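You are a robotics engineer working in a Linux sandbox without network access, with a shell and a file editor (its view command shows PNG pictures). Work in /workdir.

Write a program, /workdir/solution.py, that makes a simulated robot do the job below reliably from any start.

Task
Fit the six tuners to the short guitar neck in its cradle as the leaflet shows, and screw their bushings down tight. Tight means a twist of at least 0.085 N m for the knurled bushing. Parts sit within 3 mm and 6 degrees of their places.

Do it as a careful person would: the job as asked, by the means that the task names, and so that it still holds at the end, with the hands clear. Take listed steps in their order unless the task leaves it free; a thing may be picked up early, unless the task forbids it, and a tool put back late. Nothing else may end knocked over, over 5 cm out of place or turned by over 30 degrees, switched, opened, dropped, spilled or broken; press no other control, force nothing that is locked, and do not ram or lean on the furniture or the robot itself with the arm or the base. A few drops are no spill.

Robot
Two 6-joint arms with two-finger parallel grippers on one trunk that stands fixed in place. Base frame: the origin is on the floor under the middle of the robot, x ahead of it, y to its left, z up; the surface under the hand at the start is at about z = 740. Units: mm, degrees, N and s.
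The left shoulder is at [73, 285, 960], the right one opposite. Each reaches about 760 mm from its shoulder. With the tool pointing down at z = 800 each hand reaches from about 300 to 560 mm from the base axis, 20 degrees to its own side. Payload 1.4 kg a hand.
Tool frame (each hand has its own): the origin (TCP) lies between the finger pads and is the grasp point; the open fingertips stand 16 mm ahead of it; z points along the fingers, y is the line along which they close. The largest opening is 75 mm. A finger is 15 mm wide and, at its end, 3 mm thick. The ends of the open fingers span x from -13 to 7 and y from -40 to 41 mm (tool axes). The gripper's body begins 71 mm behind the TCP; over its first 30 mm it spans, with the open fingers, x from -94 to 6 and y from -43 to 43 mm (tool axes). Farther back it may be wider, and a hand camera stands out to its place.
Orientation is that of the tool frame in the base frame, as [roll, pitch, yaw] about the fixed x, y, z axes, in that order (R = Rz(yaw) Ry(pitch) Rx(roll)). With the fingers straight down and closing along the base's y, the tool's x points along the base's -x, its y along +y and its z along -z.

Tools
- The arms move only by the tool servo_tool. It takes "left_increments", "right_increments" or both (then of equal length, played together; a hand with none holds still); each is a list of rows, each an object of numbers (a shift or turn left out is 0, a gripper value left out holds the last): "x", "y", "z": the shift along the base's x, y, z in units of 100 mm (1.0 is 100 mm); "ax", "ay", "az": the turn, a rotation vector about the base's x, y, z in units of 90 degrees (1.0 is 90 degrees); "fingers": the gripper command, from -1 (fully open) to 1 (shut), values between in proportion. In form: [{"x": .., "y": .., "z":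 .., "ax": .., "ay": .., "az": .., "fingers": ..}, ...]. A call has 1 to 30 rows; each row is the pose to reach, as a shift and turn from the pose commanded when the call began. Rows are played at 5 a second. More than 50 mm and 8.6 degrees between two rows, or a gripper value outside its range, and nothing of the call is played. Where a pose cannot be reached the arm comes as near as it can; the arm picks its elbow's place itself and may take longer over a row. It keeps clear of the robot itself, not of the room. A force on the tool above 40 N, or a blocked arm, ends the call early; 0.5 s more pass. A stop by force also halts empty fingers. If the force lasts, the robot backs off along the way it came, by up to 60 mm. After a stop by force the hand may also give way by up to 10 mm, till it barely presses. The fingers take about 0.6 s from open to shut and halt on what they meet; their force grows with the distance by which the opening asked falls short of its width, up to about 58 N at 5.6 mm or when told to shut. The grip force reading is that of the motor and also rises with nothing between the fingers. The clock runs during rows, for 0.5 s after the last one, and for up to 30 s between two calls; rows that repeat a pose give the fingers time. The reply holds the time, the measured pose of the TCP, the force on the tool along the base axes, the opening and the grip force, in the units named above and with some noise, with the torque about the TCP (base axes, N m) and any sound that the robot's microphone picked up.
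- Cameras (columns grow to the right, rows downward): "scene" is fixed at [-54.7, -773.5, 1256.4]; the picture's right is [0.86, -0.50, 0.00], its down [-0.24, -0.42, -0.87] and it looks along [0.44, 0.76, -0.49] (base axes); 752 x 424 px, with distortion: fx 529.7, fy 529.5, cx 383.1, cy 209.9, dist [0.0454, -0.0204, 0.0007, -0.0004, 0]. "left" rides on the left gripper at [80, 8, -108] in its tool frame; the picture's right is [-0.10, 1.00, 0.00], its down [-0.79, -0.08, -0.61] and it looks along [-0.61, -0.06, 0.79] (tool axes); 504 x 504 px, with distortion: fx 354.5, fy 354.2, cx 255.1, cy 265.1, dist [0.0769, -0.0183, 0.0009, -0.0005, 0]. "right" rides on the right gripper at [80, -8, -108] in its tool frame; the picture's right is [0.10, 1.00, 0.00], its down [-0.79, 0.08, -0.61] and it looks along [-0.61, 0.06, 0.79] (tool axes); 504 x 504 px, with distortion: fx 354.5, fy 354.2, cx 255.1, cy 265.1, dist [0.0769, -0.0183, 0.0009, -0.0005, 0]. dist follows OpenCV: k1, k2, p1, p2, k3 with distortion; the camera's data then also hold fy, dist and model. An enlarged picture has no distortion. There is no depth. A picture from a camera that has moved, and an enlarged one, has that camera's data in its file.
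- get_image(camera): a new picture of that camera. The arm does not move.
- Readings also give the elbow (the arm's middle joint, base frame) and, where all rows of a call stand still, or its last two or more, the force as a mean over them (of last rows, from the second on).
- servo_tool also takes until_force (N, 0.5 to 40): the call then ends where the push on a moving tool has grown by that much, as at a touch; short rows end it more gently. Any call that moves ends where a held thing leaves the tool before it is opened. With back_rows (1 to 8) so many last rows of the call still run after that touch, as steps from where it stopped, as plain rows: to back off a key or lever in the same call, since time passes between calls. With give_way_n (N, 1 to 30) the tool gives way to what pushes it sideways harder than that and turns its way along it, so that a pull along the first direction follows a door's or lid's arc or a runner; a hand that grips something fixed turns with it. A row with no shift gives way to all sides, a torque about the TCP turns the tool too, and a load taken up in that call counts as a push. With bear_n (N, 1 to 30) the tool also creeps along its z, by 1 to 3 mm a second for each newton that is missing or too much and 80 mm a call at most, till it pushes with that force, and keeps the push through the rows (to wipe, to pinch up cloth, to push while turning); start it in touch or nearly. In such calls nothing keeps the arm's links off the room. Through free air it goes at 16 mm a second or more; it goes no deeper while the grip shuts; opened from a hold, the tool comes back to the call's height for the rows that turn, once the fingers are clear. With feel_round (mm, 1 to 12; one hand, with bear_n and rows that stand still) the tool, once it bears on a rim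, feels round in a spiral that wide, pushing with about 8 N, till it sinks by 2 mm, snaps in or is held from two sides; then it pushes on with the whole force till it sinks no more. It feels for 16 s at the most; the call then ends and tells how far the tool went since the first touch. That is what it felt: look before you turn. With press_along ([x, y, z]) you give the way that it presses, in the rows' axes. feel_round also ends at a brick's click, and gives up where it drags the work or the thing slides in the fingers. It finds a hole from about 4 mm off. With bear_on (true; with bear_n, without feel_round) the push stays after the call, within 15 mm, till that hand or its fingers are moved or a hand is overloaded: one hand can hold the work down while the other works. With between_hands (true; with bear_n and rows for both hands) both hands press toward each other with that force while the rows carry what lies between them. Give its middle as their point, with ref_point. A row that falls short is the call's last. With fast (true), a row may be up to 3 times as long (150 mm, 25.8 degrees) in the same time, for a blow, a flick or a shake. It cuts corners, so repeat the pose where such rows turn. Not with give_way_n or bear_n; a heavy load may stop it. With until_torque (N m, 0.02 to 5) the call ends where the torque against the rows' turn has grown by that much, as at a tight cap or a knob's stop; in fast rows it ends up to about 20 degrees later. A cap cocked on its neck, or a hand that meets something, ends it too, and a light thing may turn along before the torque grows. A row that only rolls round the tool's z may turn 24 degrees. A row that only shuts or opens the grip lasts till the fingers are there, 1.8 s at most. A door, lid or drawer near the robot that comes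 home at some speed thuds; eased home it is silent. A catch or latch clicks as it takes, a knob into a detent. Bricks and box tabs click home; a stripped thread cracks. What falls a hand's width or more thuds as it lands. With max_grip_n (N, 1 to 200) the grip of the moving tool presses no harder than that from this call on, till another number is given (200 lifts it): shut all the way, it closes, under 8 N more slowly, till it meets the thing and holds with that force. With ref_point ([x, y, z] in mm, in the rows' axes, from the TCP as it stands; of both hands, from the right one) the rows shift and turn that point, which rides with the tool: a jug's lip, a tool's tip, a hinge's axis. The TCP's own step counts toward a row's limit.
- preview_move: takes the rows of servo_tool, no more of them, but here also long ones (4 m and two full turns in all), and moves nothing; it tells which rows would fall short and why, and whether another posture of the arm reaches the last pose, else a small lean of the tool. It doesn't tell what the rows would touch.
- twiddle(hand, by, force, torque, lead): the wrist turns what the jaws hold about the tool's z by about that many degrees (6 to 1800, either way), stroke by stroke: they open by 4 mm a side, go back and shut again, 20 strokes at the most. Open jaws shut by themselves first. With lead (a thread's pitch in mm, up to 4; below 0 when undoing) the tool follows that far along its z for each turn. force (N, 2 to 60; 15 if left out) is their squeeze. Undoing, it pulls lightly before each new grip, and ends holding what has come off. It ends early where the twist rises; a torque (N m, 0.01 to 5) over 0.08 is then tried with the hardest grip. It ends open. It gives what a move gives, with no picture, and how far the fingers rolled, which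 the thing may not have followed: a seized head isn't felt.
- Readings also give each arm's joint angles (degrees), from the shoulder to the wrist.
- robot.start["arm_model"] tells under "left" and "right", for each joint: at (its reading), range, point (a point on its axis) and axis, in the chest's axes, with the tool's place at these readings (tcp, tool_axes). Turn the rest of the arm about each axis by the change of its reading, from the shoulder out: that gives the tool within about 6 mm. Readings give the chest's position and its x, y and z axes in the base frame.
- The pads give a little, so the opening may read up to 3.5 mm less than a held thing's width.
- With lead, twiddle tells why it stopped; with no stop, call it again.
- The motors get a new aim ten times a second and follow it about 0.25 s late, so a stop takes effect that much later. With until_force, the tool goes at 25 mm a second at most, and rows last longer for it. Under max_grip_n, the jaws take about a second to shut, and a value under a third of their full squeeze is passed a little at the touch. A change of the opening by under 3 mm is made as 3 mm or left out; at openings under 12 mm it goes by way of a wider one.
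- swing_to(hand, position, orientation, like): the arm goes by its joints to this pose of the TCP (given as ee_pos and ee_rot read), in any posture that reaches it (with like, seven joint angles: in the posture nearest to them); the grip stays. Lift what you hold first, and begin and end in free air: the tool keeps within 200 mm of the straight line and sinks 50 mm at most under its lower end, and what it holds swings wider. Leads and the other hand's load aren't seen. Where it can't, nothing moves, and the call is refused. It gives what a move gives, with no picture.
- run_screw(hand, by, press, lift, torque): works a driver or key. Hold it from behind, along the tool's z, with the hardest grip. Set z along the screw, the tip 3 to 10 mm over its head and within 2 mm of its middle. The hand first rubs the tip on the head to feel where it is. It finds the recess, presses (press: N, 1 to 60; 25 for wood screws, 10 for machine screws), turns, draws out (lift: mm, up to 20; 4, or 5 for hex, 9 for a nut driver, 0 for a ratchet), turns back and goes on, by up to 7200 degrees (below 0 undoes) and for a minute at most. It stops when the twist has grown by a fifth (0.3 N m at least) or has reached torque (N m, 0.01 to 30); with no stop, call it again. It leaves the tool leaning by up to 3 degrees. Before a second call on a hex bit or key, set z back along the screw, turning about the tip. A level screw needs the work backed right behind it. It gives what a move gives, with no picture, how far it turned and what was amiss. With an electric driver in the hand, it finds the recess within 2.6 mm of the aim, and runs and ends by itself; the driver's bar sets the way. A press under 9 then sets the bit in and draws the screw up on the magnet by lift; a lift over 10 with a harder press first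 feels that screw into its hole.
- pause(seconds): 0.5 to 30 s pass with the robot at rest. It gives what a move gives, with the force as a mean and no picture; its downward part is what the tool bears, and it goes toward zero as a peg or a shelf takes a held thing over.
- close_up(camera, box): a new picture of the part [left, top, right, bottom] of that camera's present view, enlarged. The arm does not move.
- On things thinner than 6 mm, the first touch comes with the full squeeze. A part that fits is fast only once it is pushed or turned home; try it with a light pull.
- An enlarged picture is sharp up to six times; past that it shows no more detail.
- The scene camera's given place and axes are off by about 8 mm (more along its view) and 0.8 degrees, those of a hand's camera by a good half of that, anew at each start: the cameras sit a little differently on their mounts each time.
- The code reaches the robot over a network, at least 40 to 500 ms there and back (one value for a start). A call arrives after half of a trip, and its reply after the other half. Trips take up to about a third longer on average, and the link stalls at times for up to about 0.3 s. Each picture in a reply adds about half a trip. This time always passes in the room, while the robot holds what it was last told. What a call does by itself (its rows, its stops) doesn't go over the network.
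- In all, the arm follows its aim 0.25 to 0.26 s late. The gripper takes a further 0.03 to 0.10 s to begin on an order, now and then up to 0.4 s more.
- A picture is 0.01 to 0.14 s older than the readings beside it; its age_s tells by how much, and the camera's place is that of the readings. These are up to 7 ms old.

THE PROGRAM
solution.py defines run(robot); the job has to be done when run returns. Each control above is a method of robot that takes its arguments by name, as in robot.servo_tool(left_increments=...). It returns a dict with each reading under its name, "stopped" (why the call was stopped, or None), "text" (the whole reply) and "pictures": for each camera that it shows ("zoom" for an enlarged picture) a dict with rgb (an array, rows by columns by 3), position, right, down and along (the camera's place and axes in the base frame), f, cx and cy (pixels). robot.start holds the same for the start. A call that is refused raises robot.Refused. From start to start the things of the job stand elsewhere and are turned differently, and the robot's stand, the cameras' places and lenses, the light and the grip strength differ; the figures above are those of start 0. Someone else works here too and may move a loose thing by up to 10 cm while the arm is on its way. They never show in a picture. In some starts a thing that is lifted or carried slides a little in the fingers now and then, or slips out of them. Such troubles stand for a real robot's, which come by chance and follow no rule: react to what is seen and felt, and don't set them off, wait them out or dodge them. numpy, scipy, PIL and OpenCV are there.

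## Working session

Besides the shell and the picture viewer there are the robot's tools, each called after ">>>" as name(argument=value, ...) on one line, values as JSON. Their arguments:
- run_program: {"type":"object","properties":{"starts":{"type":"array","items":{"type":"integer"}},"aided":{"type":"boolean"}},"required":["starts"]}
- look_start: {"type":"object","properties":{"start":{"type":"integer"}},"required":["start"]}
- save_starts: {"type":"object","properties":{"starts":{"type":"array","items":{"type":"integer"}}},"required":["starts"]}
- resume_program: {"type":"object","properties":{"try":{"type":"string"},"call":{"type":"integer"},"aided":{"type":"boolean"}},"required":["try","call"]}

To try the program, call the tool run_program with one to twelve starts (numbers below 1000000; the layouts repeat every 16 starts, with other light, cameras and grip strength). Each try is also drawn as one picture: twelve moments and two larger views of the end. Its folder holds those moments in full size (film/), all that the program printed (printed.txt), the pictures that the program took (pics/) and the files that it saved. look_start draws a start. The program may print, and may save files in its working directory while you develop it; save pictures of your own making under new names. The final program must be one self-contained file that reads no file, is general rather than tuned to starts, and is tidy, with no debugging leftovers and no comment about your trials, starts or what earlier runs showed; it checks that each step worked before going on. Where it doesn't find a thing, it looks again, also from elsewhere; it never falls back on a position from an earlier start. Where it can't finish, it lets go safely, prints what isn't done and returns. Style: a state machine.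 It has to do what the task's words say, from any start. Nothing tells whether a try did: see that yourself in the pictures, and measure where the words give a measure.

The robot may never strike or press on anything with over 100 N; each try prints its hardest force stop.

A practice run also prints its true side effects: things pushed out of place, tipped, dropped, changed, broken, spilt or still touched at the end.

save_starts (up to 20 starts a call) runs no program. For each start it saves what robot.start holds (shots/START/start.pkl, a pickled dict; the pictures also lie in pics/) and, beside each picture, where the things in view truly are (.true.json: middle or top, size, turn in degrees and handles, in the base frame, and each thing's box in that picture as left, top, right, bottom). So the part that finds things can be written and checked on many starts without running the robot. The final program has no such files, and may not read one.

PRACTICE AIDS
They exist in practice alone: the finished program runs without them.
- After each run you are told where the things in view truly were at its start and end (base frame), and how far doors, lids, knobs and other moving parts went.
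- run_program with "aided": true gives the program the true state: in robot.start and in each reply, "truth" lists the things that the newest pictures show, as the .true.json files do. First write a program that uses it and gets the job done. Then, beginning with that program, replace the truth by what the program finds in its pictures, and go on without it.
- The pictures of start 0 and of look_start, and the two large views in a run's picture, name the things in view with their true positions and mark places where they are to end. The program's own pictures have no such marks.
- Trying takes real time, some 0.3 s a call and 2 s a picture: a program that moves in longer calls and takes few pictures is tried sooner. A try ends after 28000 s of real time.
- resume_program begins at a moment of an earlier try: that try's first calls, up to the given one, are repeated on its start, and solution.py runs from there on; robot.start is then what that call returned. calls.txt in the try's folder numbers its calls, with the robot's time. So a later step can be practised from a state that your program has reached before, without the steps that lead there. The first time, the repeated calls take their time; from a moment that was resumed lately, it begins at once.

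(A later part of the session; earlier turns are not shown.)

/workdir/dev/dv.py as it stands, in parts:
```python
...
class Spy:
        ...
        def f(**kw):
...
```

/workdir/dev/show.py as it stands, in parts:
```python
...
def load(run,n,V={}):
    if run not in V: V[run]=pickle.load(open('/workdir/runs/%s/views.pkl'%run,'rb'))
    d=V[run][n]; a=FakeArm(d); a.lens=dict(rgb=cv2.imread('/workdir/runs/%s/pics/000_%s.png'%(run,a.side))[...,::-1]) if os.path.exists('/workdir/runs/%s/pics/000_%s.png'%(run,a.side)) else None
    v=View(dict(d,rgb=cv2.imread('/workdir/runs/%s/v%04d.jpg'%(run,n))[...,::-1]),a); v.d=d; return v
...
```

>>> run_program(starts=[112,113,114,115,117,118,119,122,123,125,126,138], aided=true)

```text
start 112: the program ran to its end; ended at 1679 s after 874 calls; force stops 0; side effects: none; picture: runs/059_start112/film.png
truly, at the start (base frame, mm): short guitar neck middle [472.0, 124.0, 753.0], turned -88.0 degrees; sealed tuner middle [332.0, -445.0, 760.0], turned -9.0 degrees; sealed tuner middle [625.0, -275.0, 760.0], turned -54.0 degrees; sealed tuner middle [337.0, -310.0, 769.0], turned 180.0 degrees; sealed tuner middle [397.0, -320.0, 769.0], turned -163.0 degrees; sealed tuner middle [207.0, -170.0, 760.0], turned -8.0 degrees; sealed tuner middle [526.0, -226.0, 760.0], turned -2.0 degrees; knurled bushing middle [215.0, -1.0, 746.0], turned -2.0 degrees; knurled bushing middle [178.0, -236.0, 746.0], turned 95.0 degrees; knurled bushing middle [347.0, -204.0, 746.0], turned 155.0 degrees; knurled bushing middle [331.0, -257.0, 755.0], turned -41.0 degrees; knurled bushing middle [396.0, -188.0, 746.0], turned -160.0 degrees; knurled bushing middle [525.0, -289.0, 746.0], turned -42.0 degrees; neck cradle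 middle [317.0, 120.0, 765.0], turned -90.0 degrees; tuner board middle [357.0, -285.0, 749.0], turned -90.0 degrees; tuner leaflet middle [663.0, -21.0, 873.0], turned -93.0 degrees
truly, at the end (base frame, mm): short guitar neck middle [317.0, 112.0, 790.0], turned -90.0 degrees; sealed tuner middle [276.0, -146.0, 785.0], turned 86.0 degrees; sealed tuner middle [354.0, -64.0, 785.0], turned -95.0 degrees; sealed tuner middle [354.0, -106.0, 785.0], turned -94.0 degrees; sealed tuner middle [354.0, -148.0, 785.0], turned -94.0 degrees; sealed tuner middle [276.0, -104.0, 785.0], turned 86.0 degrees; sealed tuner middle [276.0, -62.0, 785.0], turned 85.0 degrees; knurled bushing middle [291.0, -105.0, 792.0], turned -11.0 degrees; knurled bushing middle [339.0, -63.0, 792.0], turned 26.0 degrees; knurled bushing middle [291.0, -63.0, 792.0], turned -65.0 degrees; knurled bushing middle [291.0, -147.0, 792.0], turned -16.0 degrees; knurled bushing middle [339.0, -147.0, 792.0], turned -165.0 degrees; knurled bushing middle [339.0, -105.0, 792.0], turned 18.0 degrees; neck cradle middle [316.0, 120.0, 765.0], turned -90.0 degrees; tuner board middle [357.0, -285.0, 749.0], turned -90.0 degrees; tuner leaflet middle [663.0, -21.0, 873.0], turned -93.0 degrees
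Trouble in CALIBRATE: Singular matrix
Trouble in CALIBRATE: Singular matrix
[874 t=1678 real=3721 pics=235]

start 113: the program ran to its end; ended at 1791 s after 853 calls; force stops 0; side effects: none; picture: runs/059_start113/film.png
truly, at the start (base frame, mm): short guitar neck middle [478.0, 216.0, 753.0], turned -91.0 degrees; sealed tuner middle [272.0, -192.0, 769.0], turned 171.0 degrees; sealed tuner middle [189.0, 12.0, 760.0], turned 29.0 degrees; sealed tuner middle [337.0, -210.0, 769.0], turned 180.0 degrees; sealed tuner middle [398.0, -228.0, 769.0], turned 106.0 degrees; sealed tuner middle [287.0, -312.0, 760.0], turned 85.0 degrees; sealed tuner middle [499.0, -135.0, 760.0], turned 16.0 degrees; knurled bushing middle [204.0, -252.0, 746.0], turned -144.0 degrees; knurled bushing middle [465.0, -302.0, 746.0], turned 110.0 degrees; knurled bushing middle [340.0, -163.0, 755.0], turned -79.0 degrees; knurled bushing middle [423.0, -161.0, 755.0], turned -30.0 degrees; knurled bushing middle [393.0, -74.0, 746.0], turned 38.0 degrees; knurled bushing middle [521.0, -220.0, 746.0], turned 137.0 degrees; tuner board middle [357.0, -185.0, 749.0], turned -90.0 degrees; neck cradle middle [317.0, 220.0, 765.0], turned -90.0 degrees; red patch lead middle [439.0, -467.0, 743.0]
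truly, at the end (base frame, mm): short guitar neck middle [316.0, 212.0, 790.0], turned -90.0 degrees; sealed tuner middle [277.0, 38.0, 785.0], turned 85.0 degrees; sealed tuner middle [355.0, 36.0, 785.0], turned -94.0 degrees; sealed tuner middle [355.0, -48.0, 785.0], turned -94.0 degrees; sealed tuner middle [277.0, -46.0, 785.0], turned 86.0 degrees; sealed tuner middle [277.0, -4.0, 785.0], turned 86.0 degrees; sealed tuner middle [355.0, -6.0, 785.0], turned -93.0 degrees; knurled bushing middle [292.0, 37.0, 792.0], turned -179.0 degrees; knurled bushing middle [292.0, -5.0, 792.0], turned -63.0 degrees; knurled bushing middle [340.0, 37.0, 792.0], turned -119.0 degrees; knurled bushing middle [292.0, -47.0, 792.0], turned -78.0 degrees; knurled bushing middle [340.0, -5.0, 792.0], turned 18.0 degrees; knurled bushing middle [340.0, -47.0, 792.0], turned 171.0 degrees; tuner board middle [357.0, -185.0, 749.0], turned -90.0 degrees; neck cradle middle [317.0, 220.0, 765.0], turned -90.0 degrees; red plug middle [419.0, -550.0, 746.0], turned 90.0 degrees
[853 t=1790 real=3650 pics=220]

start 114: the program ran to its end; ended at 2082 s after 1054 calls; force stops 0; side effects: none; picture: runs/059_start114/film.png
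truly, at the start (base frame, mm): short guitar neck middle [571.0, 246.0, 753.0], turned -90.0 degrees; sealed tuner middle [328.0, 1.0, 760.0], turned -58.0 degrees; sealed tuner middle [499.0, 8.0, 760.0], turned 18.0 degrees; sealed tuner middle [430.0, -172.0, 769.0], turned -51.0 degrees; sealed tuner middle [477.0, -160.0, 769.0], turned 180.0 degrees; sealed tuner middle [434.0, -239.0, 760.0], turned 115.0 degrees; sealed tuner middle [628.0, -176.0, 760.0], turned 150.0 degrees; knurled bushing middle [480.0, -290.0, 746.0], turned 42.0 degrees; knurled bushing middle [531.0, -143.0, 755.0], turned 155.0 degrees; knurled bushing middle [447.0, -100.0, 755.0], turned -135.0 degrees; knurled bushing middle [483.0, -77.0, 755.0], turned -129.0 degrees; knurled bushing middle [526.0, -80.0, 755.0], turned 157.0 degrees; knurled bushing middle [620.0, -97.0, 746.0], turned -178.0 degrees; neck cradle middle [417.0, 270.0, 765.0], turned -90.0 degrees; red plug middle [519.0, -500.0, 746.0], turned 90.0 degrees; red patch lead middle [539.0, -417.0, 743.0]
truly, at the end (base frame, mm): short guitar neck middle [417.0, 261.0, 790.0], turned -90.0 degrees; sealed tuner middle [378.0, 87.0, 785.0], turned 86.0 degrees; sealed tuner middle [455.0, 44.0, 785.0], turned -94.0 degrees; sealed tuner middle [455.0, 2.0, 785.0], turned -94.0 degrees; sealed tuner middle [378.0, 46.0, 785.0], turned 86.0 degrees; sealed tuner middle [377.0, 3.0, 785.0], turned 87.0 degrees; sealed tuner middle [455.0, 86.0, 785.0], turned -94.0 degrees; knurled bushing middle [440.0, 3.0, 792.0], turned -63.0 degrees; knurled bushing middle [392.0, 44.0, 792.0], turned 46.0 degrees; knurled bushing middle [392.0, 2.0, 792.0], turned -155.0 degrees; knurled bushing middle [440.0, 45.0,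 792.0], turned -138.0 degrees; knurled bushing middle [393.0, 86.0, 792.0], turned 164.0 degrees; knurled bushing middle [440.0, 87.0, 792.0], turned 111.0 degrees; neck cradle middle [417.0, 270.0, 765.0], turned -90.0 degrees; tuner board middle [457.0, -135.0, 749.0], turned -90.0 degrees; tuner leaflet middle [769.0, 153.0, 873.0], turned -99.0 degrees
Trouble in SCREW: the jaws missed the bushing's head
[1054 t=2081 real=4228 pics=265]

start 115: the program ran to its end; ended at 1625 s after 855 calls; force stops 0; side effects: none; picture: runs/059_start115/film.png
truly, at the start (base frame, mm): short guitar neck middle [459.0, 227.0, 753.0], turned -91.0 degrees; sealed tuner middle [196.0, -18.0, 760.0], turned 94.0 degrees; sealed tuner middle [355.0, -365.0, 760.0], turned 50.0 degrees; sealed tuner middle [337.0, -210.0, 769.0], turned 180.0 degrees; sealed tuner middle [377.0, -210.0, 769.0], turned 180.0 degrees; sealed tuner middle [239.0, -285.0, 760.0], turned -14.0 degrees; sealed tuner middle [518.0, -203.0, 760.0], turned 48.0 degrees; knurled bushing middle [183.0, -213.0, 746.0], turned -38.0 degrees; knurled bushing middle [588.0, -266.0, 746.0], turned 62.0 degrees; knurled bushing middle [353.0, -103.0, 746.0], turned 69.0 degrees; knurled bushing middle [388.0, -73.0, 746.0], turned -33.0 degrees; knurled bushing middle [391.0, -112.0, 746.0], turned 27.0 degrees; knurled bushing middle [524.0, -108.0, 746.0], turned -66.0 degrees; neck cradle middle [317.0, 220.0, 765.0], turned -90.0 degrees; tuner board middle [357.0, -185.0, 749.0], turned -90.0 degrees; tuner leaflet middle [700.0, 76.0, 873.0], turned -88.0 degrees
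truly, at the end (base frame, mm): short guitar neck middle [317.0, 212.0, 790.0], turned -90.0 degrees; sealed tuner middle [279.0, -4.0, 785.0], turned 86.0 degrees; sealed tuner middle [279.0, -47.0, 785.0], turned 87.0 degrees; sealed tuner middle [357.0, -48.0, 785.0], turned -94.0 degrees; sealed tuner middle [357.0, -6.0, 785.0], turned -93.0 degrees; sealed tuner middle [357.0, 36.0, 785.0], turned -94.0 degrees; sealed tuner middle [279.0, 38.0, 785.0], turned 87.0 degrees; knurled bushing middle [294.0, -5.0, 792.0], turned 67.0 degrees; knurled bushing middle [294.0, 37.0, 792.0], turned -147.0 degrees; knurled bushing middle [294.0, -47.0, 792.0], turned 47.0 degrees; knurled bushing middle [342.0, -47.0, 792.0], turned -37.0 degrees; knurled bushing middle [342.0, -5.0, 792.0], turned 6.0 degrees; knurled bushing middle [342.0, 37.0, 792.0], turned -3.0 degrees; tuner board middle [357.0, -185.0, 749.0], turned -90.0 degrees; neck cradle middle [318.0, 220.0, 765.0], turned -90.0 degrees; red plug middle [419.0, -550.0, 746.0], turned 90.0 degrees
[855 t=1625 real=3552 pics=226]

start 117: the program ran to its end; ended at 2014 s after 963 calls; force stops 0; side effects: none; picture: runs/059_start117/film.png
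truly, at the start (base frame, mm): short guitar neck middle [569.0, 259.0, 753.0], turned -84.0 degrees; sealed tuner middle [393.0, -269.0, 760.0], turned -50.0 degrees; sealed tuner middle [300.0, 1.0, 760.0], turned 115.0 degrees; sealed tuner middle [437.0, -160.0, 769.0], turned -180.0 degrees; sealed tuner middle [477.0, -160.0, 769.0], turned -180.0 degrees; sealed tuner middle [376.0, -171.0, 769.0], turned -81.0 degrees; sealed tuner middle [602.0, -109.0, 762.0], turned -141.0 degrees; knurled bushing middle [315.0, 229.0, 746.0], turned 96.0 degrees; knurled bushing middle [708.0, -85.0, 746.0], turned 16.0 degrees; knurled bushing middle [465.0, -50.0, 746.0], turned -29.0 degrees; knurled bushing middle [428.0, -106.0, 755.0], turned -134.0 degrees; knurled bushing middle [504.0, -96.0, 755.0], turned 169.0 degrees; knurled bushing middle [615.0, -162.0, 746.0], turned -65.0 degrees; tuner board middle [457.0, -135.0, 749.0], turned -90.0 degrees; neck cradle middle [417.0, 270.0, 765.0], turned -90.0 degrees; red patch lead middle [539.0, -416.0, 743.0]
truly, at the end (base frame, mm): short guitar neck middle [417.0, 261.0, 790.0], turned -90.0 degrees; sealed tuner middle [456.0, 85.0, 785.0], turned -94.0 degrees; sealed tuner middle [378.0, 45.0, 785.0], turned 86.0 degrees; sealed tuner middle [456.0, 1.0, 785.0], turned -94.0 degrees; sealed tuner middle [378.0, 3.0, 785.0], turned 86.0 degrees; sealed tuner middle [456.0, 43.0, 785.0], turned -94.0 degrees; sealed tuner middle [378.0, 87.0, 785.0], turned 86.0 degrees; knurled bushing middle [393.0, 86.0, 792.0], turned 75.0 degrees; knurled bushing middle [441.0, 86.0, 792.0], turned 112.0 degrees; knurled bushing middle [441.0, 2.0, 792.0], turned -67.0 degrees; knurled bushing middle [393.0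, 2.0, 792.0], turned -120.0 degrees; knurled bushing middle [393.0, 44.0, 792.0], turned 127.0 degrees; knurled bushing middle [441.0, 44.0, 792.0], turned -99.0 degrees; tuner board middle [457.0, -135.0, 749.0], turned -90.0 degrees; neck cradle middle [417.0, 269.0, 765.0], turned -90.0 degrees; red plug middle [519.0, -500.0, 746.0], turned 90.0 degrees
[963 t=2013 real=4027 pics=267]

start 118: the program ran to its end; ended at 1864 s after 992 calls; force stops 0; side effects: none; picture: runs/059_start118/film.png
truly, at the start (base frame, mm): short guitar neck middle [529.0, 351.0, 753.0], turned -89.0 degrees; sealed tuner middle [380.0, -188.0, 760.0], turned 0.0 degrees; sealed tuner middle [501.0, -220.0, 760.0], turned -54.0 degrees; sealed tuner middle [437.0, -110.0, 769.0], turned 180.0 degrees; sealed tuner middle [477.0, -110.0, 769.0], turned 180.0 degrees; sealed tuner middle [292.0, -34.0, 760.0], turned 164.0 degrees; sealed tuner middle [579.0, -97.0, 769.0], turned -4.0 degrees; knurled bushing middle [314.0, 130.0, 746.0], turned 90.0 degrees; knurled bushing middle [623.0, 30.0, 746.0], turned -147.0 degrees; knurled bushing middle [525.0, 14.0, 746.0], turned 43.0 degrees; knurled bushing middle [477.0, -49.0, 755.0], turned 90.0 degrees; knurled bushing middle [517.0, -49.0, 755.0], turned 90.0 degrees; knurled bushing middle [607.0, -25.0, 746.0], turned -175.0 degrees; neck cradle middle [417.0, 320.0, 765.0], turned -90.0 degrees; red plug middle [519.0, -450.0, 746.0], turned 90.0 degrees; red patch lead middle [539.0, -367.0, 743.0]
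truly, at the end (base frame, mm): short guitar neck middle [418.0, 312.0, 790.0], turned -90.0 degrees; sealed tuner middle [380.0, 53.0, 785.0], turned 86.0 degrees; sealed tuner middle [458.0, 52.0, 785.0], turned -93.0 degrees; sealed tuner middle [380.0, 95.0, 785.0], turned 86.0 degrees; sealed tuner middle [380.0, 137.0, 785.0], turned 86.0 degrees; sealed tuner middle [458.0, 136.0, 785.0], turned -94.0 degrees; sealed tuner middle [458.0, 94.0, 785.0], turned -94.0 degrees; knurled bushing middle [395.0, 136.0, 792.0], turned 74.0 degrees; knurled bushing middle [443.0, 95.0, 792.0], turned 84.0 degrees; knurled bushing middle [443.0, 53.0, 792.0], turned 71.0 degrees; knurled bushing middle [395.0, 52.0, 792.0], turned 95.0 degrees; knurled bushing middle [395.0, 94.0, 792.0], turned -38.0 degrees; knurled bushing middle [443.0, 137.0, 792.0], turned -143.0 degrees; tuner board middle [457.0, -85.0, 749.0], turned -90.0 degrees; neck cradle middle [418.0, 320.0, 765.0], turned -90.0 degrees; tuner leaflet middle [757.0, 203.0, 873.0], turned -90.0 degrees
[992 t=1864 real=3920 pics=270]

start 119: the program ran to its end; ended at 1615 s after 887 calls; force stops 0; side effects: none; picture: runs/059_start119/film.png
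truly, at the start (base frame, mm): short guitar neck middle [472.0, 176.0, 753.0], turned -92.0 degrees; sealed tuner middle [454.0, -398.0, 760.0], turned -105.0 degrees; sealed tuner middle [227.0, -181.0, 764.0], turned -40.0 degrees; sealed tuner middle [316.0, -268.0, 769.0], turned 39.0 degrees; sealed tuner middle [377.0, -260.0, 769.0], turned 180.0 degrees; sealed tuner middle [395.0, -355.0, 760.0], turned 180.0 degrees; sealed tuner middle [471.0, -258.0, 769.0], turned 93.0 degrees; knurled bushing middle [580.0, -339.0, 746.0], turned -162.0 degrees; knurled bushing middle [197.0, -245.0, 746.0], turned -14.0 degrees; knurled bushing middle [337.0, -199.0, 755.0], turned 90.0 degrees; knurled bushing middle [377.0, -199.0, 755.0], turned 90.0 degrees; knurled bushing middle [410.0, -240.0, 755.0], turned -99.0 degrees; knurled bushing middle [506.0, -212.0, 746.0], turned -178.0 degrees; neck cradle middle [317.0, 170.0, 765.0], turned -90.0 degrees; tuner board middle [357.0, -235.0, 749.0], turned -90.0 degrees; red patch lead middle [439.0, -517.0, 743.0]
truly, at the end (base frame, mm): short guitar neck middle [317.0, 162.0, 790.0], turned -90.0 degrees; sealed tuner middle [357.0, -98.0, 785.0], turned -94.0 degrees; sealed tuner middle [357.0, -14.0, 785.0], turned -94.0 degrees; sealed tuner middle [279.0, -96.0, 785.0], turned 86.0 degrees; sealed tuner middle [357.0, -56.0, 785.0], turned -94.0 degrees; sealed tuner middle [279.0, -54.0, 785.0], turned 86.0 degrees; sealed tuner middle [279.0, -12.0, 785.0], turned 86.0 degrees; knurled bushing middle [342.0, -13.0, 792.0], turned -65.0 degrees; knurled bushing middle [294.0, -97.0, 792.0], turned 46.0 degrees; knurled bushing middle [342.0, -55.0, 792.0], turned 98.0 degrees; knurled bushing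 middle [294.0, -13.0, 792.0], turned 126.0 degrees; knurled bushing middle [342.0, -97.0, 792.0], turned -98.0 degrees; knurled bushing middle [294.0, -55.0, 792.0], turned 49.0 degrees; tuner board middle [358.0, -235.0, 749.0], turned -90.0 degrees; neck cradle middle [317.0, 170.0, 765.0], turned -90.0 degrees; carton middle [317.0, 660.0, 750.0], turned 0.0 degrees
[887 t=1615 real=3552 pics=237]

start 122: the program ran to its end; ended at 1840 s after 975 calls; force stops 0; side effects: none; picture: runs/059_start122/film.png
truly, at the start (base frame, mm): short guitar neck middle [469.0, 261.0, 753.0], turned -90.0 degrees; sealed tuner middle [284.0, -257.0, 760.0], turned 161.0 degrees; sealed tuner middle [432.0, -309.0, 760.0], turned 85.0 degrees; sealed tuner middle [337.0, -160.0, 769.0], turned -180.0 degrees; sealed tuner middle [377.0, -160.0, 769.0], turned -180.0 degrees; sealed tuner middle [542.0, 31.0, 760.0], turned -166.0 degrees; sealed tuner middle [496.0, -64.0, 760.0], turned 88.0 degrees; knurled bushing middle [226.0, -34.0, 746.0], turned 10.0 degrees; knurled bushing middle [437.0, -203.0, 747.0], turned 73.0 degrees; knurled bushing middle [332.0, -46.0, 747.0], turned -126.0 degrees; knurled bushing middle [399.0, -47.0, 746.0], turned 79.0 degrees; knurled bushing middle [408.0, -128.0, 755.0], turned 175.0 degrees; knurled bushing middle [513.0, -125.0, 746.0], turned 8.0 degrees; neck cradle middle [317.0, 270.0, 765.0], turned -90.0 degrees; red plug middle [419.0, -500.0, 746.0], turned 90.0 degrees; red patch lead middle [439.0, -416.0, 743.0]
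truly, at the end (base frame, mm): short guitar neck middle [318.0, 262.0, 790.0], turned -90.0 degrees; sealed tuner middle [280.0, 88.0, 785.0], turned 86.0 degrees; sealed tuner middle [281.0, 4.0, 785.0], turned 86.0 degrees; sealed tuner middle [281.0, 45.0, 785.0], turned 88.0 degrees; sealed tuner middle [359.0, 2.0, 785.0], turned -94.0 degrees; sealed tuner middle [359.0, 45.0, 785.0], turned -93.0 degrees; sealed tuner middle [358.0, 86.0, 785.0], turned -93.0 degrees; knurled bushing middle [296.0, 3.0, 792.0], turned -13.0 degrees; knurled bushing middle [295.0, 87.0, 792.0], turned 172.0 degrees; knurled bushing middle [296.0, 45.0, 792.0], turned 35.0 degrees; knurled bushing middle [344.0, 45.0, 792.0], turned 74.0 degrees; knurled bushing middle [344.0, 3.0, 792.0], turned 143.0 degrees; knurled bushing middle [343.0, 87.0, 792.0], turned -11.0 degrees; tuner board middle [357.0, -135.0, 749.0], turned -90.0 degrees; neck cradle middle [318.0, 270.0, 765.0], turned -90.0 degrees; red plug middle [419.0, -500.0, 746.0], turned 90.0 degrees
[975 t=1840 real=3820 pics=275]

start 123: the program ran to its end; ended at 2332 s after 1235 calls; force stops 0; side effects: none; picture: runs/059_start123/film.png
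truly, at the start (base frame, mm): short guitar neck middle [573.0, 121.0, 753.0], turned -90.0 degrees; sealed tuner middle [586.0, -416.0, 760.0], turned -143.0 degrees; sealed tuner middle [307.0, -165.0, 760.0], turned -109.0 degrees; sealed tuner middle [437.0, -310.0, 769.0], turned 180.0 degrees; sealed tuner middle [477.0, -310.0, 769.0], turned 180.0 degrees; sealed tuner middle [431.0, -426.0, 760.0], turned -79.0 degrees; sealed tuner middle [591.0, -323.0, 763.0], turned 165.0 degrees; knurled bushing middle [450.0, -466.0, 746.0], turned 153.0 degrees; knurled bushing middle [315.0, -101.0, 746.0], turned -145.0 degrees; knurled bushing middle [424.0, -218.0, 747.0], turned -58.0 degrees; knurled bushing middle [477.0, -249.0, 755.0], turned 90.0 degrees; knurled bushing middle [517.0, -249.0, 755.0], turned 90.0 degrees; knurled bushing middle [613.0, -221.0, 746.0], turned 170.0 degrees; neck cradle middle [417.0, 120.0, 765.0], turned -90.0 degrees; tuner board middle [457.0, -285.0, 749.0], turned -90.0 degrees
truly, at the end (base frame, mm): short guitar neck middle [417.0, 112.0, 790.0], turned -90.0 degrees; sealed tuner middle [378.0, -105.0, 785.0], turned 86.0 degrees; sealed tuner middle [455.0, -148.0, 785.0], turned -94.0 degrees; sealed tuner middle [377.0, -147.0, 785.0], turned 86.0 degrees; sealed tuner middle [456.0, -65.0, 785.0], turned -94.0 degrees; sealed tuner middle [456.0, -107.0, 785.0], turned -94.0 degrees; sealed tuner middle [378.0, -63.0, 785.0], turned 86.0 degrees; knurled bushing middle [440.0, -148.0, 792.0], turned 107.0 degrees; knurled bushing middle [392.0, -148.0, 792.0], turned 175.0 degrees; knurled bushing middle [441.0, -64.0, 792.0], turned 142.0 degrees; knurled bushing middle [441.0, -105.0, 792.0], turned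 78.0 degrees; knurled bushing middle [393.0, -64.0, 792.0], turned 47.0 degrees; knurled bushing middle [392.0, -106.0, 792.0], turned -170.0 degrees; tuner board middle [457.0, -286.0, 749.0], turned -89.0 degrees; neck cradle middle [417.0, 119.0, 765.0], turned -90.0 degrees; carton middle [417.0, 610.0, 750.0], turned 0.0 degrees
truly, parts that move: shipping box right front ear turns from 90 (shut) to 0 (open) degrees: -0 at the start, -0 to -0 on the way, -0 at the end; shipping box right back ear turns from 90 (shut) to 0 (open) degrees: 0 at the start, 0 to 0 on the way, 0 at the end
Trouble in FETCH: the jaws closed on 7 mm instead of 13
Trouble in FETCH: the jaws closed on 7 mm instead of 13
[1235 t=2331 real=4410 pics=326]

start 125: the program ran to its end; ended at 2052 s after 931 calls; force stops 0; side effects: none; picture: runs/059_start125/film.png
truly, at the start (base frame, mm): short guitar neck middle [566.0, 180.0, 753.0], turned -97.0 degrees; sealed tuner middle [367.0, -169.0, 769.0], turned 37.0 degrees; sealed tuner middle [708.0, -308.0, 760.0], turned 125.0 degrees; sealed tuner middle [437.0, -260.0, 769.0], turned 180.0 degrees; sealed tuner middle [498.0, -284.0, 769.0], turned 72.0 degrees; sealed tuner middle [328.0, -80.0, 760.0], turned 35.0 degrees; sealed tuner middle [631.0, -204.0, 760.0], turned -63.0 degrees; knurled bushing middle [759.0, -302.0, 746.0], turned -97.0 degrees; knurled bushing middle [293.0, -283.0, 746.0], turned -34.0 degrees; knurled bushing middle [492.0, -236.0, 755.0], turned -32.0 degrees; knurled bushing middle [456.0, -154.0, 746.0], turned -42.0 degrees; knurled bushing middle [517.0, -144.0, 746.0], turned -85.0 degrees; knurled bushing middle [606.0, -253.0, 746.0], turned -61.0 degrees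; neck cradle middle [417.0, 170.0, 765.0], turned -90.0 degrees; tuner board middle [457.0, -235.0, 749.0], turned -90.0 degrees; red patch lead middle [539.0, -517.0, 743.0]
truly, at the end (base frame, mm): short guitar neck middle [418.0, 161.0, 790.0], turned -90.0 degrees; sealed tuner middle [379.0, -55.0, 785.0], turned 86.0 degrees; sealed tuner middle [457.0, -57.0, 785.0], turned -94.0 degrees; sealed tuner middle [379.0, -97.0, 785.0], turned 86.0 degrees; sealed tuner middle [379.0, -13.0, 785.0], turned 86.0 degrees; sealed tuner middle [457.0, -98.0, 785.0], turned -93.0 degrees; sealed tuner middle [456.0, -15.0, 785.0], turned -94.0 degrees; knurled bushing middle [394.0, -14.0, 792.0], turned 62.0 degrees; knurled bushing middle [394.0, -56.0, 792.0], turned -90.0 degrees; knurled bushing middle [442.0, -97.0, 792.0], turned 176.0 degrees; knurled bushing middle [394.0, -98.0, 792.0], turned -53.0 degrees; knurled bushing middle [442.0, -55.0, 792.0], turned -70.0 degrees; knurled bushing middle [442.0, -13.0, 792.0], turned -16.0 degrees; neck cradle middle [417.0, 169.0, 765.0], turned -90.0 degrees; tuner board middle [457.0, -235.0, 749.0], turned -90.0 degrees; tuner leaflet middle [784.0, -10.0, 873.0], turned -94.0 degrees
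truly, parts that move: shipping box right front ear turns from 90 (shut) to 0 (open) degrees: -0 at the start, -0 to -0 on the way, -0 at the end
[931 t=2051 real=4132 pics=248]

start 126: the program ran to its end; ended at 1654 s after 878 calls; force stops 0; side effects: none; picture: runs/059_start126/film.png
truly, at the start (base frame, mm): short guitar neck middle [602.0, 124.0, 753.0], turned -92.0 degrees; sealed tuner middle [291.0, -230.0, 760.0], turned -25.0 degrees; sealed tuner middle [461.0, -450.0, 760.0], turned -71.0 degrees; sealed tuner middle [437.0, -310.0, 769.0], turned 180.0 degrees; sealed tuner middle [477.0, -310.0, 769.0], turned 180.0 degrees; sealed tuner middle [716.0, -376.0, 760.0], turned -59.0 degrees; sealed tuner middle [557.0, -310.0, 769.0], turned 180.0 degrees; knurled bushing middle [527.0, -135.0, 746.0], turned -127.0 degrees; knurled bushing middle [388.0, -396.0, 746.0], turned -159.0 degrees; knurled bushing middle [437.0, -249.0, 755.0], turned 90.0 degrees; knurled bushing middle [466.0, -209.0, 746.0], turned -150.0 degrees; knurled bushing middle [510.0, -197.0, 746.0], turned -87.0 degrees; knurled bushing middle [608.0, -308.0, 746.0], turned -103.0 degrees; neck cradle middle [417.0, 120.0, 765.0], turned -90.0 degrees; tuner board middle [457.0, -285.0, 749.0], turned -90.0 degrees; red patch lead middle [539.0, -567.0, 743.0]
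truly, at the end (base frame, mm): short guitar neck middle [417.0, 112.0, 790.0], turned -90.0 degrees; sealed tuner middle [379.0, -105.0, 785.0], turned 86.0 degrees; sealed tuner middle [457.0, -148.0, 785.0], turned -94.0 degrees; sealed tuner middle [457.0, -106.0, 785.0], turned -94.0 degrees; sealed tuner middle [379.0, -147.0, 785.0], turned 89.0 degrees; sealed tuner middle [379.0, -63.0, 785.0], turned 86.0 degrees; sealed tuner middle [457.0, -64.0, 785.0], turned -94.0 degrees; knurled bushing middle [394.0, -64.0, 792.0], turned -52.0 degrees; knurled bushing middle [442.0, -147.0, 792.0], turned 143.0 degrees; knurled bushing middle [394.0, -147.0, 792.0], turned 71.0 degrees; knurled bushing middle [442.0, -63.0, 792.0], turned 59.0 degrees; knurled bushing middle [442.0, -105.0, 792.0], turned -81.0 degrees; knurled bushing middle [394.0, -106.0, 792.0], turned 51.0 degrees; tuner board middle [457.0, -285.0, 749.0], turned -90.0 degrees; neck cradle middle [417.0, 120.0, 765.0], turned -90.0 degrees; carton middle [417.0, 610.0, 750.0], turned 0.0 degrees
truly, parts that move: shipping box right front ear turns from 90 (shut) to 0 (open) degrees: -0 at the start, -0 to -0 on the way, -0 at the end
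Trouble in FETCH: the jaws closed on 0 mm instead of 13
[878 t=1653 real=3699 pics=234]

start 138: the program ran to its end; ended at 1966 s after 1003 calls; force stops 0; side effects: none; picture: runs/059_start138/film.png
truly, at the start (base frame, mm): short guitar neck middle [469.0, 261.0, 753.0], turned -90.0 degrees; sealed tuner middle [284.0, -257.0, 760.0], turned 161.0 degrees; sealed tuner middle [432.0, -309.0, 760.0], turned 85.0 degrees; sealed tuner middle [337.0, -160.0, 769.0], turned 180.0 degrees; sealed tuner middle [377.0, -160.0, 769.0], turned 180.0 degrees; sealed tuner middle [542.0, 31.0, 760.0], turned -166.0 degrees; sealed tuner middle [496.0, -65.0, 760.0], turned 88.0 degrees; knurled bushing middle [226.0, -34.0, 746.0], turned 10.0 degrees; knurled bushing middle [437.0, -203.0, 747.0], turned 73.0 degrees; knurled bushing middle [332.0, -46.0, 747.0], turned -126.0 degrees; knurled bushing middle [399.0, -47.0, 746.0], turned 79.0 degrees; knurled bushing middle [408.0, -128.0, 755.0], turned 175.0 degrees; knurled bushing middle [512.0, -126.0, 746.0], turned 8.0 degrees; tuner board middle [357.0, -135.0, 749.0], turned -90.0 degrees; neck cradle middle [317.0, 270.0, 765.0], turned -90.0 degrees; red patch lead middle [439.0, -417.0, 743.0]
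truly, at the end (base frame, mm): short guitar neck middle [317.0, 262.0, 790.0], turned -90.0 degrees; sealed tuner middle [279.0, 88.0, 785.0], turned 86.0 degrees; sealed tuner middle [278.0, 4.0, 785.0], turned 87.0 degrees; sealed tuner middle [278.0, 46.0, 785.0], turned 86.0 degrees; sealed tuner middle [356.0, 2.0, 785.0], turned -94.0 degrees; sealed tuner middle [356.0, 44.0, 785.0], turned -94.0 degrees; sealed tuner middle [356.0, 86.0, 785.0], turned -94.0 degrees; knurled bushing middle [293.0, 3.0, 792.0], turned -8.0 degrees; knurled bushing middle [342.0, 87.0, 792.0], turned 86.0 degrees; knurled bushing middle [293.0, 87.0, 792.0], turned -159.0 degrees; knurled bushing middle [341.0, 3.0, 792.0], turned 83.0 degrees; knurled bushing middle [293.0, 45.0, 792.0], turned 140.0 degrees; knurled bushing middle [342.0, 45.0, 792.0], turned 32.0 degrees; tuner board middle [357.0, -135.0, 749.0], turned -90.0 degrees; neck cradle middle [317.0, 270.0, 765.0], turned -90.0 degrees; red plug middle [419.0, -500.0, 746.0], turned 90.0 degrees
Trouble in CARRY: a place is out of the right arm's reach
Trouble in CARRY: the right arm was stopped: stopped in row 1 (right hand): the held thing left the tool; the commanded pose is now the measured one
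[1003 t=1965 real=3848 pics=277]
```

```bash
cd /workdir
head -32 runs/059_start112/log.txt | cut -c1-170; grep -n -B12 -A3 "jaws missed" runs/059_start114/log.txt | cut -c1-140
```

```text
== CALIBRATE [0 t=0 real=0 pics=0]
PRINT Trouble in CALIBRATE: Singular matrix
Traceback (most recent call last):
  File "/workdir/build/final.py", line 1750, in run
    state = getattr(self, state.value)()
  File "/workdir/dev/harness.py", line 16, in g
    r=f(*a,**k)
  File "/workdir/build/final.py", line 1804, in calibrate
    misfits = calibrate(sightings, scene.cradle) if sightings else []
              ~~~~~~~~~^^^^^^^^^^^^^^^^^^^^^^^^^
  File "/workdir/build/final.py", line 977, in calibrate
    x = x - np.linalg.solve(trusted @ slopes.T + prior, trusted @ miss.ravel() + prior @ x)
            ~~~~~~~~~~~~~~~^^^^^^^^^^^^^^^^^^^^^^^^^^^^^^^^^^^^^^^^^^^^^^^^^^^^^^^^^^^^^^^^
numpy.linalg.LinAlgError: Singular matrix

== RECOVER [8 t=12 real=16 pics=3]
== CALIBRATE [9 t=14 real=17 pics=3]
PRINT Trouble in CALIBRATE: Singular matrix
Traceback (most recent call last):
  File "/workdir/build/final.py", line 1750, in run
    state = getattr(self, state.value)()
  File "/workdir/dev/harness.py", line 16, in g
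    r=f(*a,**k)
  File "/workdir/build/final.py", line 1804, in calibrate
    misfits = calibrate(sightings, scene.cradle) if sightings else []
              ~~~~~~~~~^^^^^^^^^^^^^^^^^^^^^^^^^
  File "/workdir/build/final.py", line 977, in calibrate
    x = x - np.linalg.solve(trusted @ slopes.T + prior, trusted @ miss.ravel() + prior @ x)
562-    turn True q6 108 lag 1.09 err [ 1.3  0.9 -0.9] F [ 4.7 -1.9 -0.2] M [-0.09 -0.03  0.07]
563-   [935] servo_tool stopped=stopped in row 24 (left hand): the torque grew by the amount asked; the commanded pose is now the measured o
564-    turn False q6 -1 lag 0.00 err [0. 0. 0.] F [ 2.5 -0.6  0.5] M [-0.04 -0.05 -0.06]
565-   [939] servo_tool stopped=stopped in row 5 (left hand): the torque grew by the amount asked; the commanded pose is now the measured on
566-    turn False q6 4 lag 0.00 err [0. 0. 0.] F [ 1.9 -0.6  0.9] M [ 0.    0.03 -0.04]
567-   [943] servo_tool stopped=stopped in row 4 (left hand): the torque grew by the amount asked; the commanded pose is now the measured on
568-    turn False q6 5 lag 0.00 err [0. 0. 0.] F [ 1.5 -0.3  1.6] M [-0.04 -0.06 -0.18]
569-  check_bushing 1 v259  [442.3  86.7 785.7] t0.1 b-0 | bush[441, 87, 792] y111 t0
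570-== SCREW [947 t=1858 real=3886 pics=260]
571-  strokes left 230 lean 10 q3min 57
572-  check_bushing 7 v260  [442.7   4.2 791.7] t0.1 b-0 | bush[440, 2, 798] y-46 t0
573-    turn True q6 111 lag 2.56 err [-5.  -3.2 -1.2] F [ 0.7 -3.6 -0.3] M [-0.11 -0.03  0.08]
574:PRINT Trouble in SCREW: the jaws missed the bushing's head
575-== RECOVER [957 t=1880 real=3915 pics=261]
576-== INSPECT [959 t=1884 real=3919 pics=261]
577-  track NECK True v261 N0.71 [418.   43.2 790.3] t0.3 b-0 moved [-0.1 -1.6  0.6  0.2 -0.2 -0.1]
```

```bash
cd /workdir; grep -n -B7 "closed on 7" runs/059_start123/log.txt | cut -c1-160;  grep -n -B8 -A12 "out of the right" runs/059_start138/log.txt | cut -c1-190; grep -n -A14 "check_bushing 7.*bush\[394, -147" runs/059_start126/log.txt | tail -22 | cut -c1-130
```

```text
465-  stock v268 left parts 12 dropped []
466-== FETCH [608 t=1090 real=2720 pics=276]
467-  stock v276 right parts 12 dropped []
468-  sight True v277 B0.91 [ 420.6 -220.1  748.1] t90.1 b119 moved [-0.  -0.5 -1.2] | bush[425, -218, 747] y-61 t90
469-  take cost 38.7 right w 13 [ 431.6 -212.6  761.1] t159.3 b117 q [ 8. 61. 68. 73.  1. 69.]
470-  track BUSHING True v278 B0.92 [ 420.1 -219.8  747.9] t90.2 b119 moved [-0.4  0.3 -0.3 -0.   0.   0. ]
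471-  track BUSHING True v279 B0.91 [ 420.2 -219.9  747.6] t90.2 b119 moved [ 0.1 -0.2 -0.2 -0.   0.  -0. ]
472:PRINT Trouble in FETCH: the jaws closed on 7 mm instead of 13
--
486-  sight True v284 B0.91 [ 418.2 -220.5  747.6] t90.0 b119 moved [ 0.6 -0.2  0.7] | bush[423, -219, 747] y-61 t90
487-== FETCH [628 t=1172 real=2821 pics=285]
488-  stock v285 right parts 12 dropped []
489-  sight True v286 B0.90 [ 417.8 -221.1  747.5] t90.1 b119 moved [ 1.1 -1.6  0.5] | bush[423, -219, 747] y-61 t90
490-  take cost 39.6 right w 13 [ 428.2 -212.7  760.3] t159.9 b119 q [ 9. 58. 71. 70.  5. 71.]
491-  track BUSHING True v287 B0.85 [ 418.2 -220.3  747.3] t90.1 b119 moved [ 0.4  0.9 -0.2 -0.   0.   0. ]
492-  track BUSHING True v288 B0.80 [ 418.7 -220.7  747.3] t90.1 b119 moved [ 0.5 -0.4  0.   0.  -0.   0. ]
493:PRINT Trouble in FETCH: the jaws closed on 7 mm instead of 13
359-  take cost 18.6 right w 13 [340.1 -55.3 752.4] t131.7 b-46 q [  27.   48.   97.   51.  -47. -114.]
360-  track BUSHING True v201 B0.88 [326.7 -42.8 744.5] t88.3 b54 moved [-0.2  0.8  0.4 -0.  -0.   0.1]
361-  track BUSHING True v202 B0.77 [326.5 -43.  744.6] t88.5 b54 moved [-0.2 -0.2  0.2  0.1  0.2  0. ]
362-  took w13.3 [498 t=860 real=2104 pics=203]
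363-== CARRY [498 t=860 real=2104 pics=203]
364-  hold v203 B0.76 w13.3 offset [-4.2  1.6 16.5] change [  0.5   0.6  -1.3  55.6 -14.4 -68.9] at [331.  -42.8 812.6] t86.0 b143 | bush[334, -43, 814] y-150 t90
365-  destination [ 507.2 -283.8  743.6] t8.0 b75 q [ 17.  68.  59.  63.  28. -52.]
366-  hold v204 B0.91 w13.3 offset [-5.5 -2.7 17.8] change [-1.4 -4.3  1.3 20.3 -2.9 16.5] at [ 511.8 -285.2  795.6] t26.2 b75 | bush[509, -286, 801] y89 t25
367:PRINT Trouble in CARRY: a place is out of the right arm's reach
368-== RECOVER [502 t=867 real=2118 pics=205]
369-== CARRY [503 t=870 real=2122 pics=205]
370-  hold v205 B0.91 w13.3 offset [-6.  -2.5 18.2] change [-0.5  0.1  0.4 -0.3 -1.  -0.3] at [ 504.5 -284.2  850.2] t26.3 b75 | bush[501, -286, 855] y89 t24
371-  destination [ 507.2 -283.8  743.6] t8.0 b105 q [ 19.  64.  70.  60.  32. -87.]
372-  hold v206 B0.92 w13.3 offset [-5.9 -2.5 18.2] change [ 0.   0.1  0.  -0.3  0.2 -0.3] at [ 508.6 -283.8  798.9] t7.8 b105 | bush[508, -287, 805] y121 t8
373-  sight False v207 B0.69 [ 506.3 -284.5  743.7] t7.8 b105 moved [0. 0. 0.] | bush[502, -280, 747] y50 t90
374-== SEARCH [512 t=882 real=2144 pics=208]
375-  examine [ 502. -279.  747.] v209 B0.91 -> bushing [ 506.3 -283.3  746.3] t92.9 b-131 | bush[502, -280, 747] y50 t90
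376-  examine [ 581. -371.  747.] v210 B0.47 T0.46 -> nothing
377-  examine [ 609. -361.  747.] v211 B0.51 T0.47 -> nothing
378-  stock v208 right parts 12 dropped []
379-== FETCH [518 t=886 real=2177 pics=212]
```

```bash
cd /workdir; sed -n '472,520p' runs/059_start123/log.txt | grep -v "check_\|local\|examine" | cut -c1-170; sed -n '574,600p' runs/059_start114/log.txt | cut -c1-130; grep -n "turn False\|check_bushing 1\|strokes" runs/059_start126/log.txt | cut -c1-130; cd dev; python3 show.py 059_start112 0,1,2,3,4,5 raw;  python3 - <<'E'
from show import *
for n in range(9):
    v=load('059_start112',n); print(n,[(f[0],round(f[2],2),f[1][:3,3].round()) for f in v.d['fits']])
E
```

```text
PRINT Trouble in FETCH: the jaws closed on 7 mm instead of 13
== RECOVER [618 t=1151 real=2763 pics=280]
== INSPECT [620 t=1156 real=2768 pics=280]
  track NECK True v280 N0.83 [ 416.6 -106.8  790.7] t0.7 b-0 moved [ 0.3 -1.2  1.   0.4 -0.6 -0.1]
  track NECK True v280 N0.83 [ 416.7 -106.8  789.7] t0.0 b-0 moved [ 0.1  0.   0.  -0.  -0.  -0. ]
== FETCH [623 t=1159 real=2775 pics=281]
  stock v281 right parts 12 dropped []
  sight True v284 B0.91 [ 418.2 -220.5  747.6] t90.0 b119 moved [ 0.6 -0.2  0.7] | bush[423, -219, 747] y-61 t90
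== FETCH [628 t=1172 real=2821 pics=285]
  stock v285 right parts 12 dropped []
  sight True v286 B0.90 [ 417.8 -221.1  747.5] t90.1 b119 moved [ 1.1 -1.6  0.5] | bush[423, -219, 747] y-61 t90
  take cost 39.6 right w 13 [ 428.2 -212.7  760.3] t159.9 b119 q [ 9. 58. 71. 70.  5. 71.]
  track BUSHING True v287 B0.85 [ 418.2 -220.3  747.3] t90.1 b119 moved [ 0.4  0.9 -0.2 -0.   0.   0. ]
  track BUSHING True v288 B0.80 [ 418.7 -220.7  747.3] t90.1 b119 moved [ 0.5 -0.4  0.   0.  -0.   0. ]
PRINT Trouble in FETCH: the jaws closed on 7 mm instead of 13
== RECOVER [638 t=1211 real=2860 pics=289]
== INSPECT [640 t=1216 real=2865 pics=289]
  track NECK True v289 N0.82 [ 416.8 -107.1  790.7] t0.7 b-0 moved [ 0.1 -0.3  0.9  0.4 -0.5 -0. ]
  track NECK True v289 N0.82 [ 417.  -107.   789.7] t0.0 b-0 moved [ 0.2  0.   0.  -0.  -0.  -0.1]
== FETCH [643 t=1219 real=2870 pics=290]
  stock v290 right parts 12 dropped []
  sight True v291 B0.93 [ 417.9 -220.9  747.3] t90.0 b122 moved [0.3 0.2 0.7] | bush[423, -219, 747] y-58 t90
  take cost 39.3 right w 13 [ 427.7 -211.8  760.2] t160.0 b122 q [10. 58. 71. 70.  7. 69.]
  track BUSHING True v292 B0.68 [ 417.3 -219.6  747.2] t90.0 b122 moved [-0.5  1.3 -0.1  0.  -0.  -0. ]
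  track BUSHING True v293 B0.61 [ 416.6 -218.8  747.1] t90.0 b122 moved [-0.7  0.8 -0.1 -0.   0.   0. ]
  took w11.2 [655 t=1246 real=2908 pics=294]
== CARRY [655 t=1246 real=2908 pics=294]
  hold v294 B0.87 w11.2 offset [-4.7 -4.7 13.5] change [ -2.6   3.2  -2.5   6.7 157.3 -52.5] at [ 436.1 -208.6  811.2] t93.5 b-53 | bush[441, -208, 810] y-58 t100
  destination [308.2  59.1 747. ] t90.0 b150 q [ 61.  38. 109.  16.  -1. -86.]
  hold v295 B0.85 w11.2 offset [-4.7 -4.7 13.5] change [-0.   0.  -0.   0.3 -1.5  0.1] at [307.4  58.9 800.3] t90.0 b150 | bush[305, 58, 801] y147 t96
  sight True v296 B0.91 [307.5  60.3 747.8] t90.0 b147 moved [-0.7  2.7  0.8] | bush[305, 57, 747] y147 t90
== FETCH [665 t=1261 real=2931 pics=297]
  stock v297 left parts 12 dropped []
  sight True v298 B0.91 [308.4  64.3 747.3] t90.9 b147 moved [ 0.  -0.2  0.5] | bush[305, 57, 747] y147 t90
  take cost 9.0 left w 13 [301.3  53.7 757.3] t144.1 b58 q [-66.  54.  92.  52. -29.  53.]
  track BUSHING True v299 B0.91 [308.3  63.9 747.1] t91.3 b147 moved [-0.  -0.4 -0.2  0.3 -0.2 -0. ]
  track BUSHING True v300 B0.93 [308.2  63.8 746.8] t91.5 b147 moved [-0.1 -0.1 -0.3  0.2 -0.1 -0. ]
PRINT Trouble in SCREW: the jaws missed the bushing's head
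== RECOVER [957 t=1880 real=3915 pics=261]
== INSPECT [959 t=1884 real=3919 pics=261]
  track NECK True v261 N0.71 [418.   43.2 790.3] t0.3 b-0 moved [-0.1 -1.6  0.6  0.2 -0.2 -0.1]
  track NECK True v261 N0.71 [418.1  43.1 789.7] t0.0 b-0 moved [ 0.2 -0.1  0.   0.  -0.  -0. ]
  check_bushing 5 v261 N0.71 [441.7   1.2 789.7] t0.2 b-0 | bush[440, 2, 798] y74 t0
== SCREW [961 t=1886 real=3923 pics=262]
  strokes left 155 lean 10 q3min 56
  check_bushing 7 v262  [441.6   3.3 791.7] t0.1 b-0 | bush[440, 2, 798] y74 t0
    turn True q6 97 lag 1.51 err [ 1.  -0.3 -0.6] F [ 4.3 -2.8  0.2] M [-0.13 -0.14  0.04]
    turn True q6 97 lag 1.41 err [-2.3 -2.6 -0.6] F [-6.2  4.9 -0.2] M [-0.2  -0.06  0.13]
   [976] servo_tool stopped=stopped in row 8 (left hand): the torque grew by the amount asked; the commanded pose is now the measu
    turn False q6 64 lag 0.00 err [0. 0. 0.] F [ 0.7 -1.1 -1.1] M [ 0.06  0.08 -0.1 ]
    turn True q6 91 lag 2.07 err [-0.8 -0.3 -0.2] F [-6.8  5.8 -0.3] M [ 0.05 -0.11  0.07]
    turn True q6 96 lag 2.15 err [ 1.1  0.3 -0.6] F [-2.6  2.7  0.2] M [-0.03 -0.17  0.13]
    turn True q6 96 lag 1.87 err [-0.6 -0.8 -0.5] F [ 2.5 -2.1  0. ] M [-0.05 -0.18  0.12]
    turn True q6 96 lag 2.25 err [ 0.8 -0.5 -0.6] F [ 4.  -0.4  0.5] M [-0.16 -0.16  0.11]
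    turn True q6 96 lag 2.11 err [ 0.3 -0.7 -0.1] F [-6.   6.5 -0.5] M [-0.11 -0.08  0.07]
    turn True q6 97 lag 1.22 err [ 0.1 -0.9  0.7] F [ 0.2  1.3 -0.5] M [-0.11 -0.12  0.07]
    turn True q6 96 lag 1.37 err [ 0.6 -0.6 -0.4] F [-1.2  2.5 -0.3] M [-0.15 -0.1   0.09]
    turn True q6 96 lag 1.81 err [-0.  -0.8 -0.1] F [-6.2  6.7  0.3] M [-0.05 -0.06  0.05]
    turn True q6 97 lag 1.35 err [-0.2 -0.9  0. ] F [-3.6  2.4  0.1] M [-0.01 -0.05  0.05]
   [1016] servo_tool stopped=stopped in row 17 (left hand): the torque grew by the amount asked; the commanded pose is now the mea
    turn False q6 23 lag 0.00 err [0. 0. 0.] F [ 1.7 -1.6 -0.3] M [ 0.13  0.03 -0.11]
    turn True q6 51 lag 2.06 err [-1.  -1.3 -0. ] F [ 8.1 -4.3 -0.1] M [0.01 0.01 0.05]
   [1024] servo_tool stopped=stopped in row 10 (left hand): the torque grew by the amount asked; the commanded pose is now the mea
    turn False q6 -9 lag 0.00 err [0. 0. 0.] F [ 4.9 -1.6  1.7] M [-0.01  0.08 -0.11]
421:  strokes right 235 lean 0 q3min 66
433:    turn False q6 24 lag 0.00 err [0. 0. 0.] F [-8.2 -3.6 -0.4] M [ 0.   -0.04 -0.14]
435:    turn False q6 27 lag 0.00 err [0. 0. 0.] F [-5.7 -2.6 -0.4] M [-0.05  0.01 -0.11]
437:    turn False q6 31 lag 0.00 err [0. 0. 0.] F [-6.1 -2.7  0.2] M [-0.12  0.04 -0.09]
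438:  check_bushing 1 v222  [ 441.1 -103.7  785.7] t0.1 b-0 | bush[441, -105, 792] y-82 t0
440:  strokes right 240 lean 0 q3min 91
452:    turn False q6 -32 lag 0.00 err [0. 0. 0.] F [2.8 2.  2.1] M [ 0.    0.09 -0.17]
454:    turn False q6 -30 lag 0.00 err [0. 0. 0.] F [3.3 3.2 2.2] M [ 0.04 -0.13 -0.08]
456:    turn False q6 -28 lag 0.00 err [0. 0. 0.] F [0.5 0.  0.1] M [-0.02  0.01 -0.09]
457:  check_bushing 1 v224  [ 394.  -147.1  785.7] t0.1 b-0 | bush[393, -147, 792] y71 t0
459:  strokes right 235 lean 0 q3min 84
471:    turn False q6 1 lag 0.00 err [0. 0. 0.] F [ 1.2  1.2 -0.1] M [ 0.02 -0.12 -0.09]
473:    turn False q6 10 lag 0.00 err [0. 0. 0.] F [-1.1 -1.1  0.4] M [-0.04  0.12  0.01]
475:    turn False q6 12 lag 0.00 err [0. 0. 0.] F [-4.9 -2.9 -1. ] M [-0.11  0.07 -0.06]
476:  check_bushing 1 v226  [ 393.2 -105.1  785.7] t0.1 b-0 | bush[393, -105, 792] y51 t0
478:  strokes right 235 lean 0 q3min 74
490:    turn False q6 23 lag 0.00 err [0. 0. 0.] F [-6.7 -2.8 -0.2] M [ 0.05 -0.03 -0.16]
492:    turn False q6 27 lag 0.00 err [0. 0. 0.] F [-2.8  0.   0. ] M [-0.03  0.05 -0.05]
494:    turn False q6 34 lag 0.00 err [0. 0. 0.] F [-2.7 -0.6  0.2] M [ 0.    0.01 -0.01]
495:  check_bushing 1 v228  [ 441.7 -146.1  785.7] t0.1 b-0 | bush[441, -147, 792] y142 t0
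497:  strokes right 235 lean 0 q3min 75
506:    turn False q6 50 lag 0.00 err [0. 0. 0.] F [-4.8 -2.1 -0.5] M [-0.18  0.12 -0.11]
511:    turn False q6 24 lag 0.00 err [0. 0. 0.] F [-7.1 -2.7 -0.4] M [-0.02 -0.04 -0.1 ]
513:    turn False q6 26 lag 0.00 err [0. 0. 0.] F [ 0.2  0.4 -0.6] M [-0.1   0.05 -0.08]
515:    turn False q6 27 lag 0.00 err [0. 0. 0.] F [-1.9  0.6  0.4] M [ 0.   -0.03 -0.08]
516:  check_bushing 1 v230  [393.3 -63.2 785.7] t0.0 b-0 | bush[393, -64, 792] y-52 t0
518:  strokes right 235 lean 5 q3min 66
525:    turn False q6 85 lag 0.00 err [0. 0. 0.] F [-6.1 -4.2 -0.4] M [ 0.2  -0.13 -0.11]
533:    turn False q6 -100 lag 0.00 err [0. 0. 0.] F [3.5 3.4 2.2] M [-0.03  0.04 -0.12]
535:    turn False q6 -96 lag 0.00 err [0. 0. 0.] F [3.4 1.4 1.5] M [ 0.02 -0.04 -0.1 ]
537:    turn False q6 -99 lag 0.00 err [0. 0. 0.] F [5.1 3.5 1.6] M [ 0.    0.13 -0.19]
538:  check_bushing 1 v232  [443.1 -63.6 785.7] t0.2 b-0 | bush[442, -63, 792] y59 t0
0 [('CRADLE', np.float64(0.54), array([ 330., -139.,  785.]))]
1 [('CRADLE', np.float64(0.33), array([ 317., -157.,  779.]))]
2 [(None, np.float64(0.83), array([288., -60., 920.]))]
3 [('CRADLE', np.float64(0.54), array([ 329., -140.,  785.]))]
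4 [('CRADLE', np.float64(0.34), array([ 316., -153.,  782.]))]
5 [(None, np.float64(0.83), array([289., -62., 921.]))]
6 [('CRADLE', np.float64(0.54), array([ 329., -140.,  785.]))]
7 [('CRADLE', np.float64(0.56), array([ 314., -137.,  786.]))]
8 [(None, np.float64(0.83), array([289., -61., 920.]))]
```

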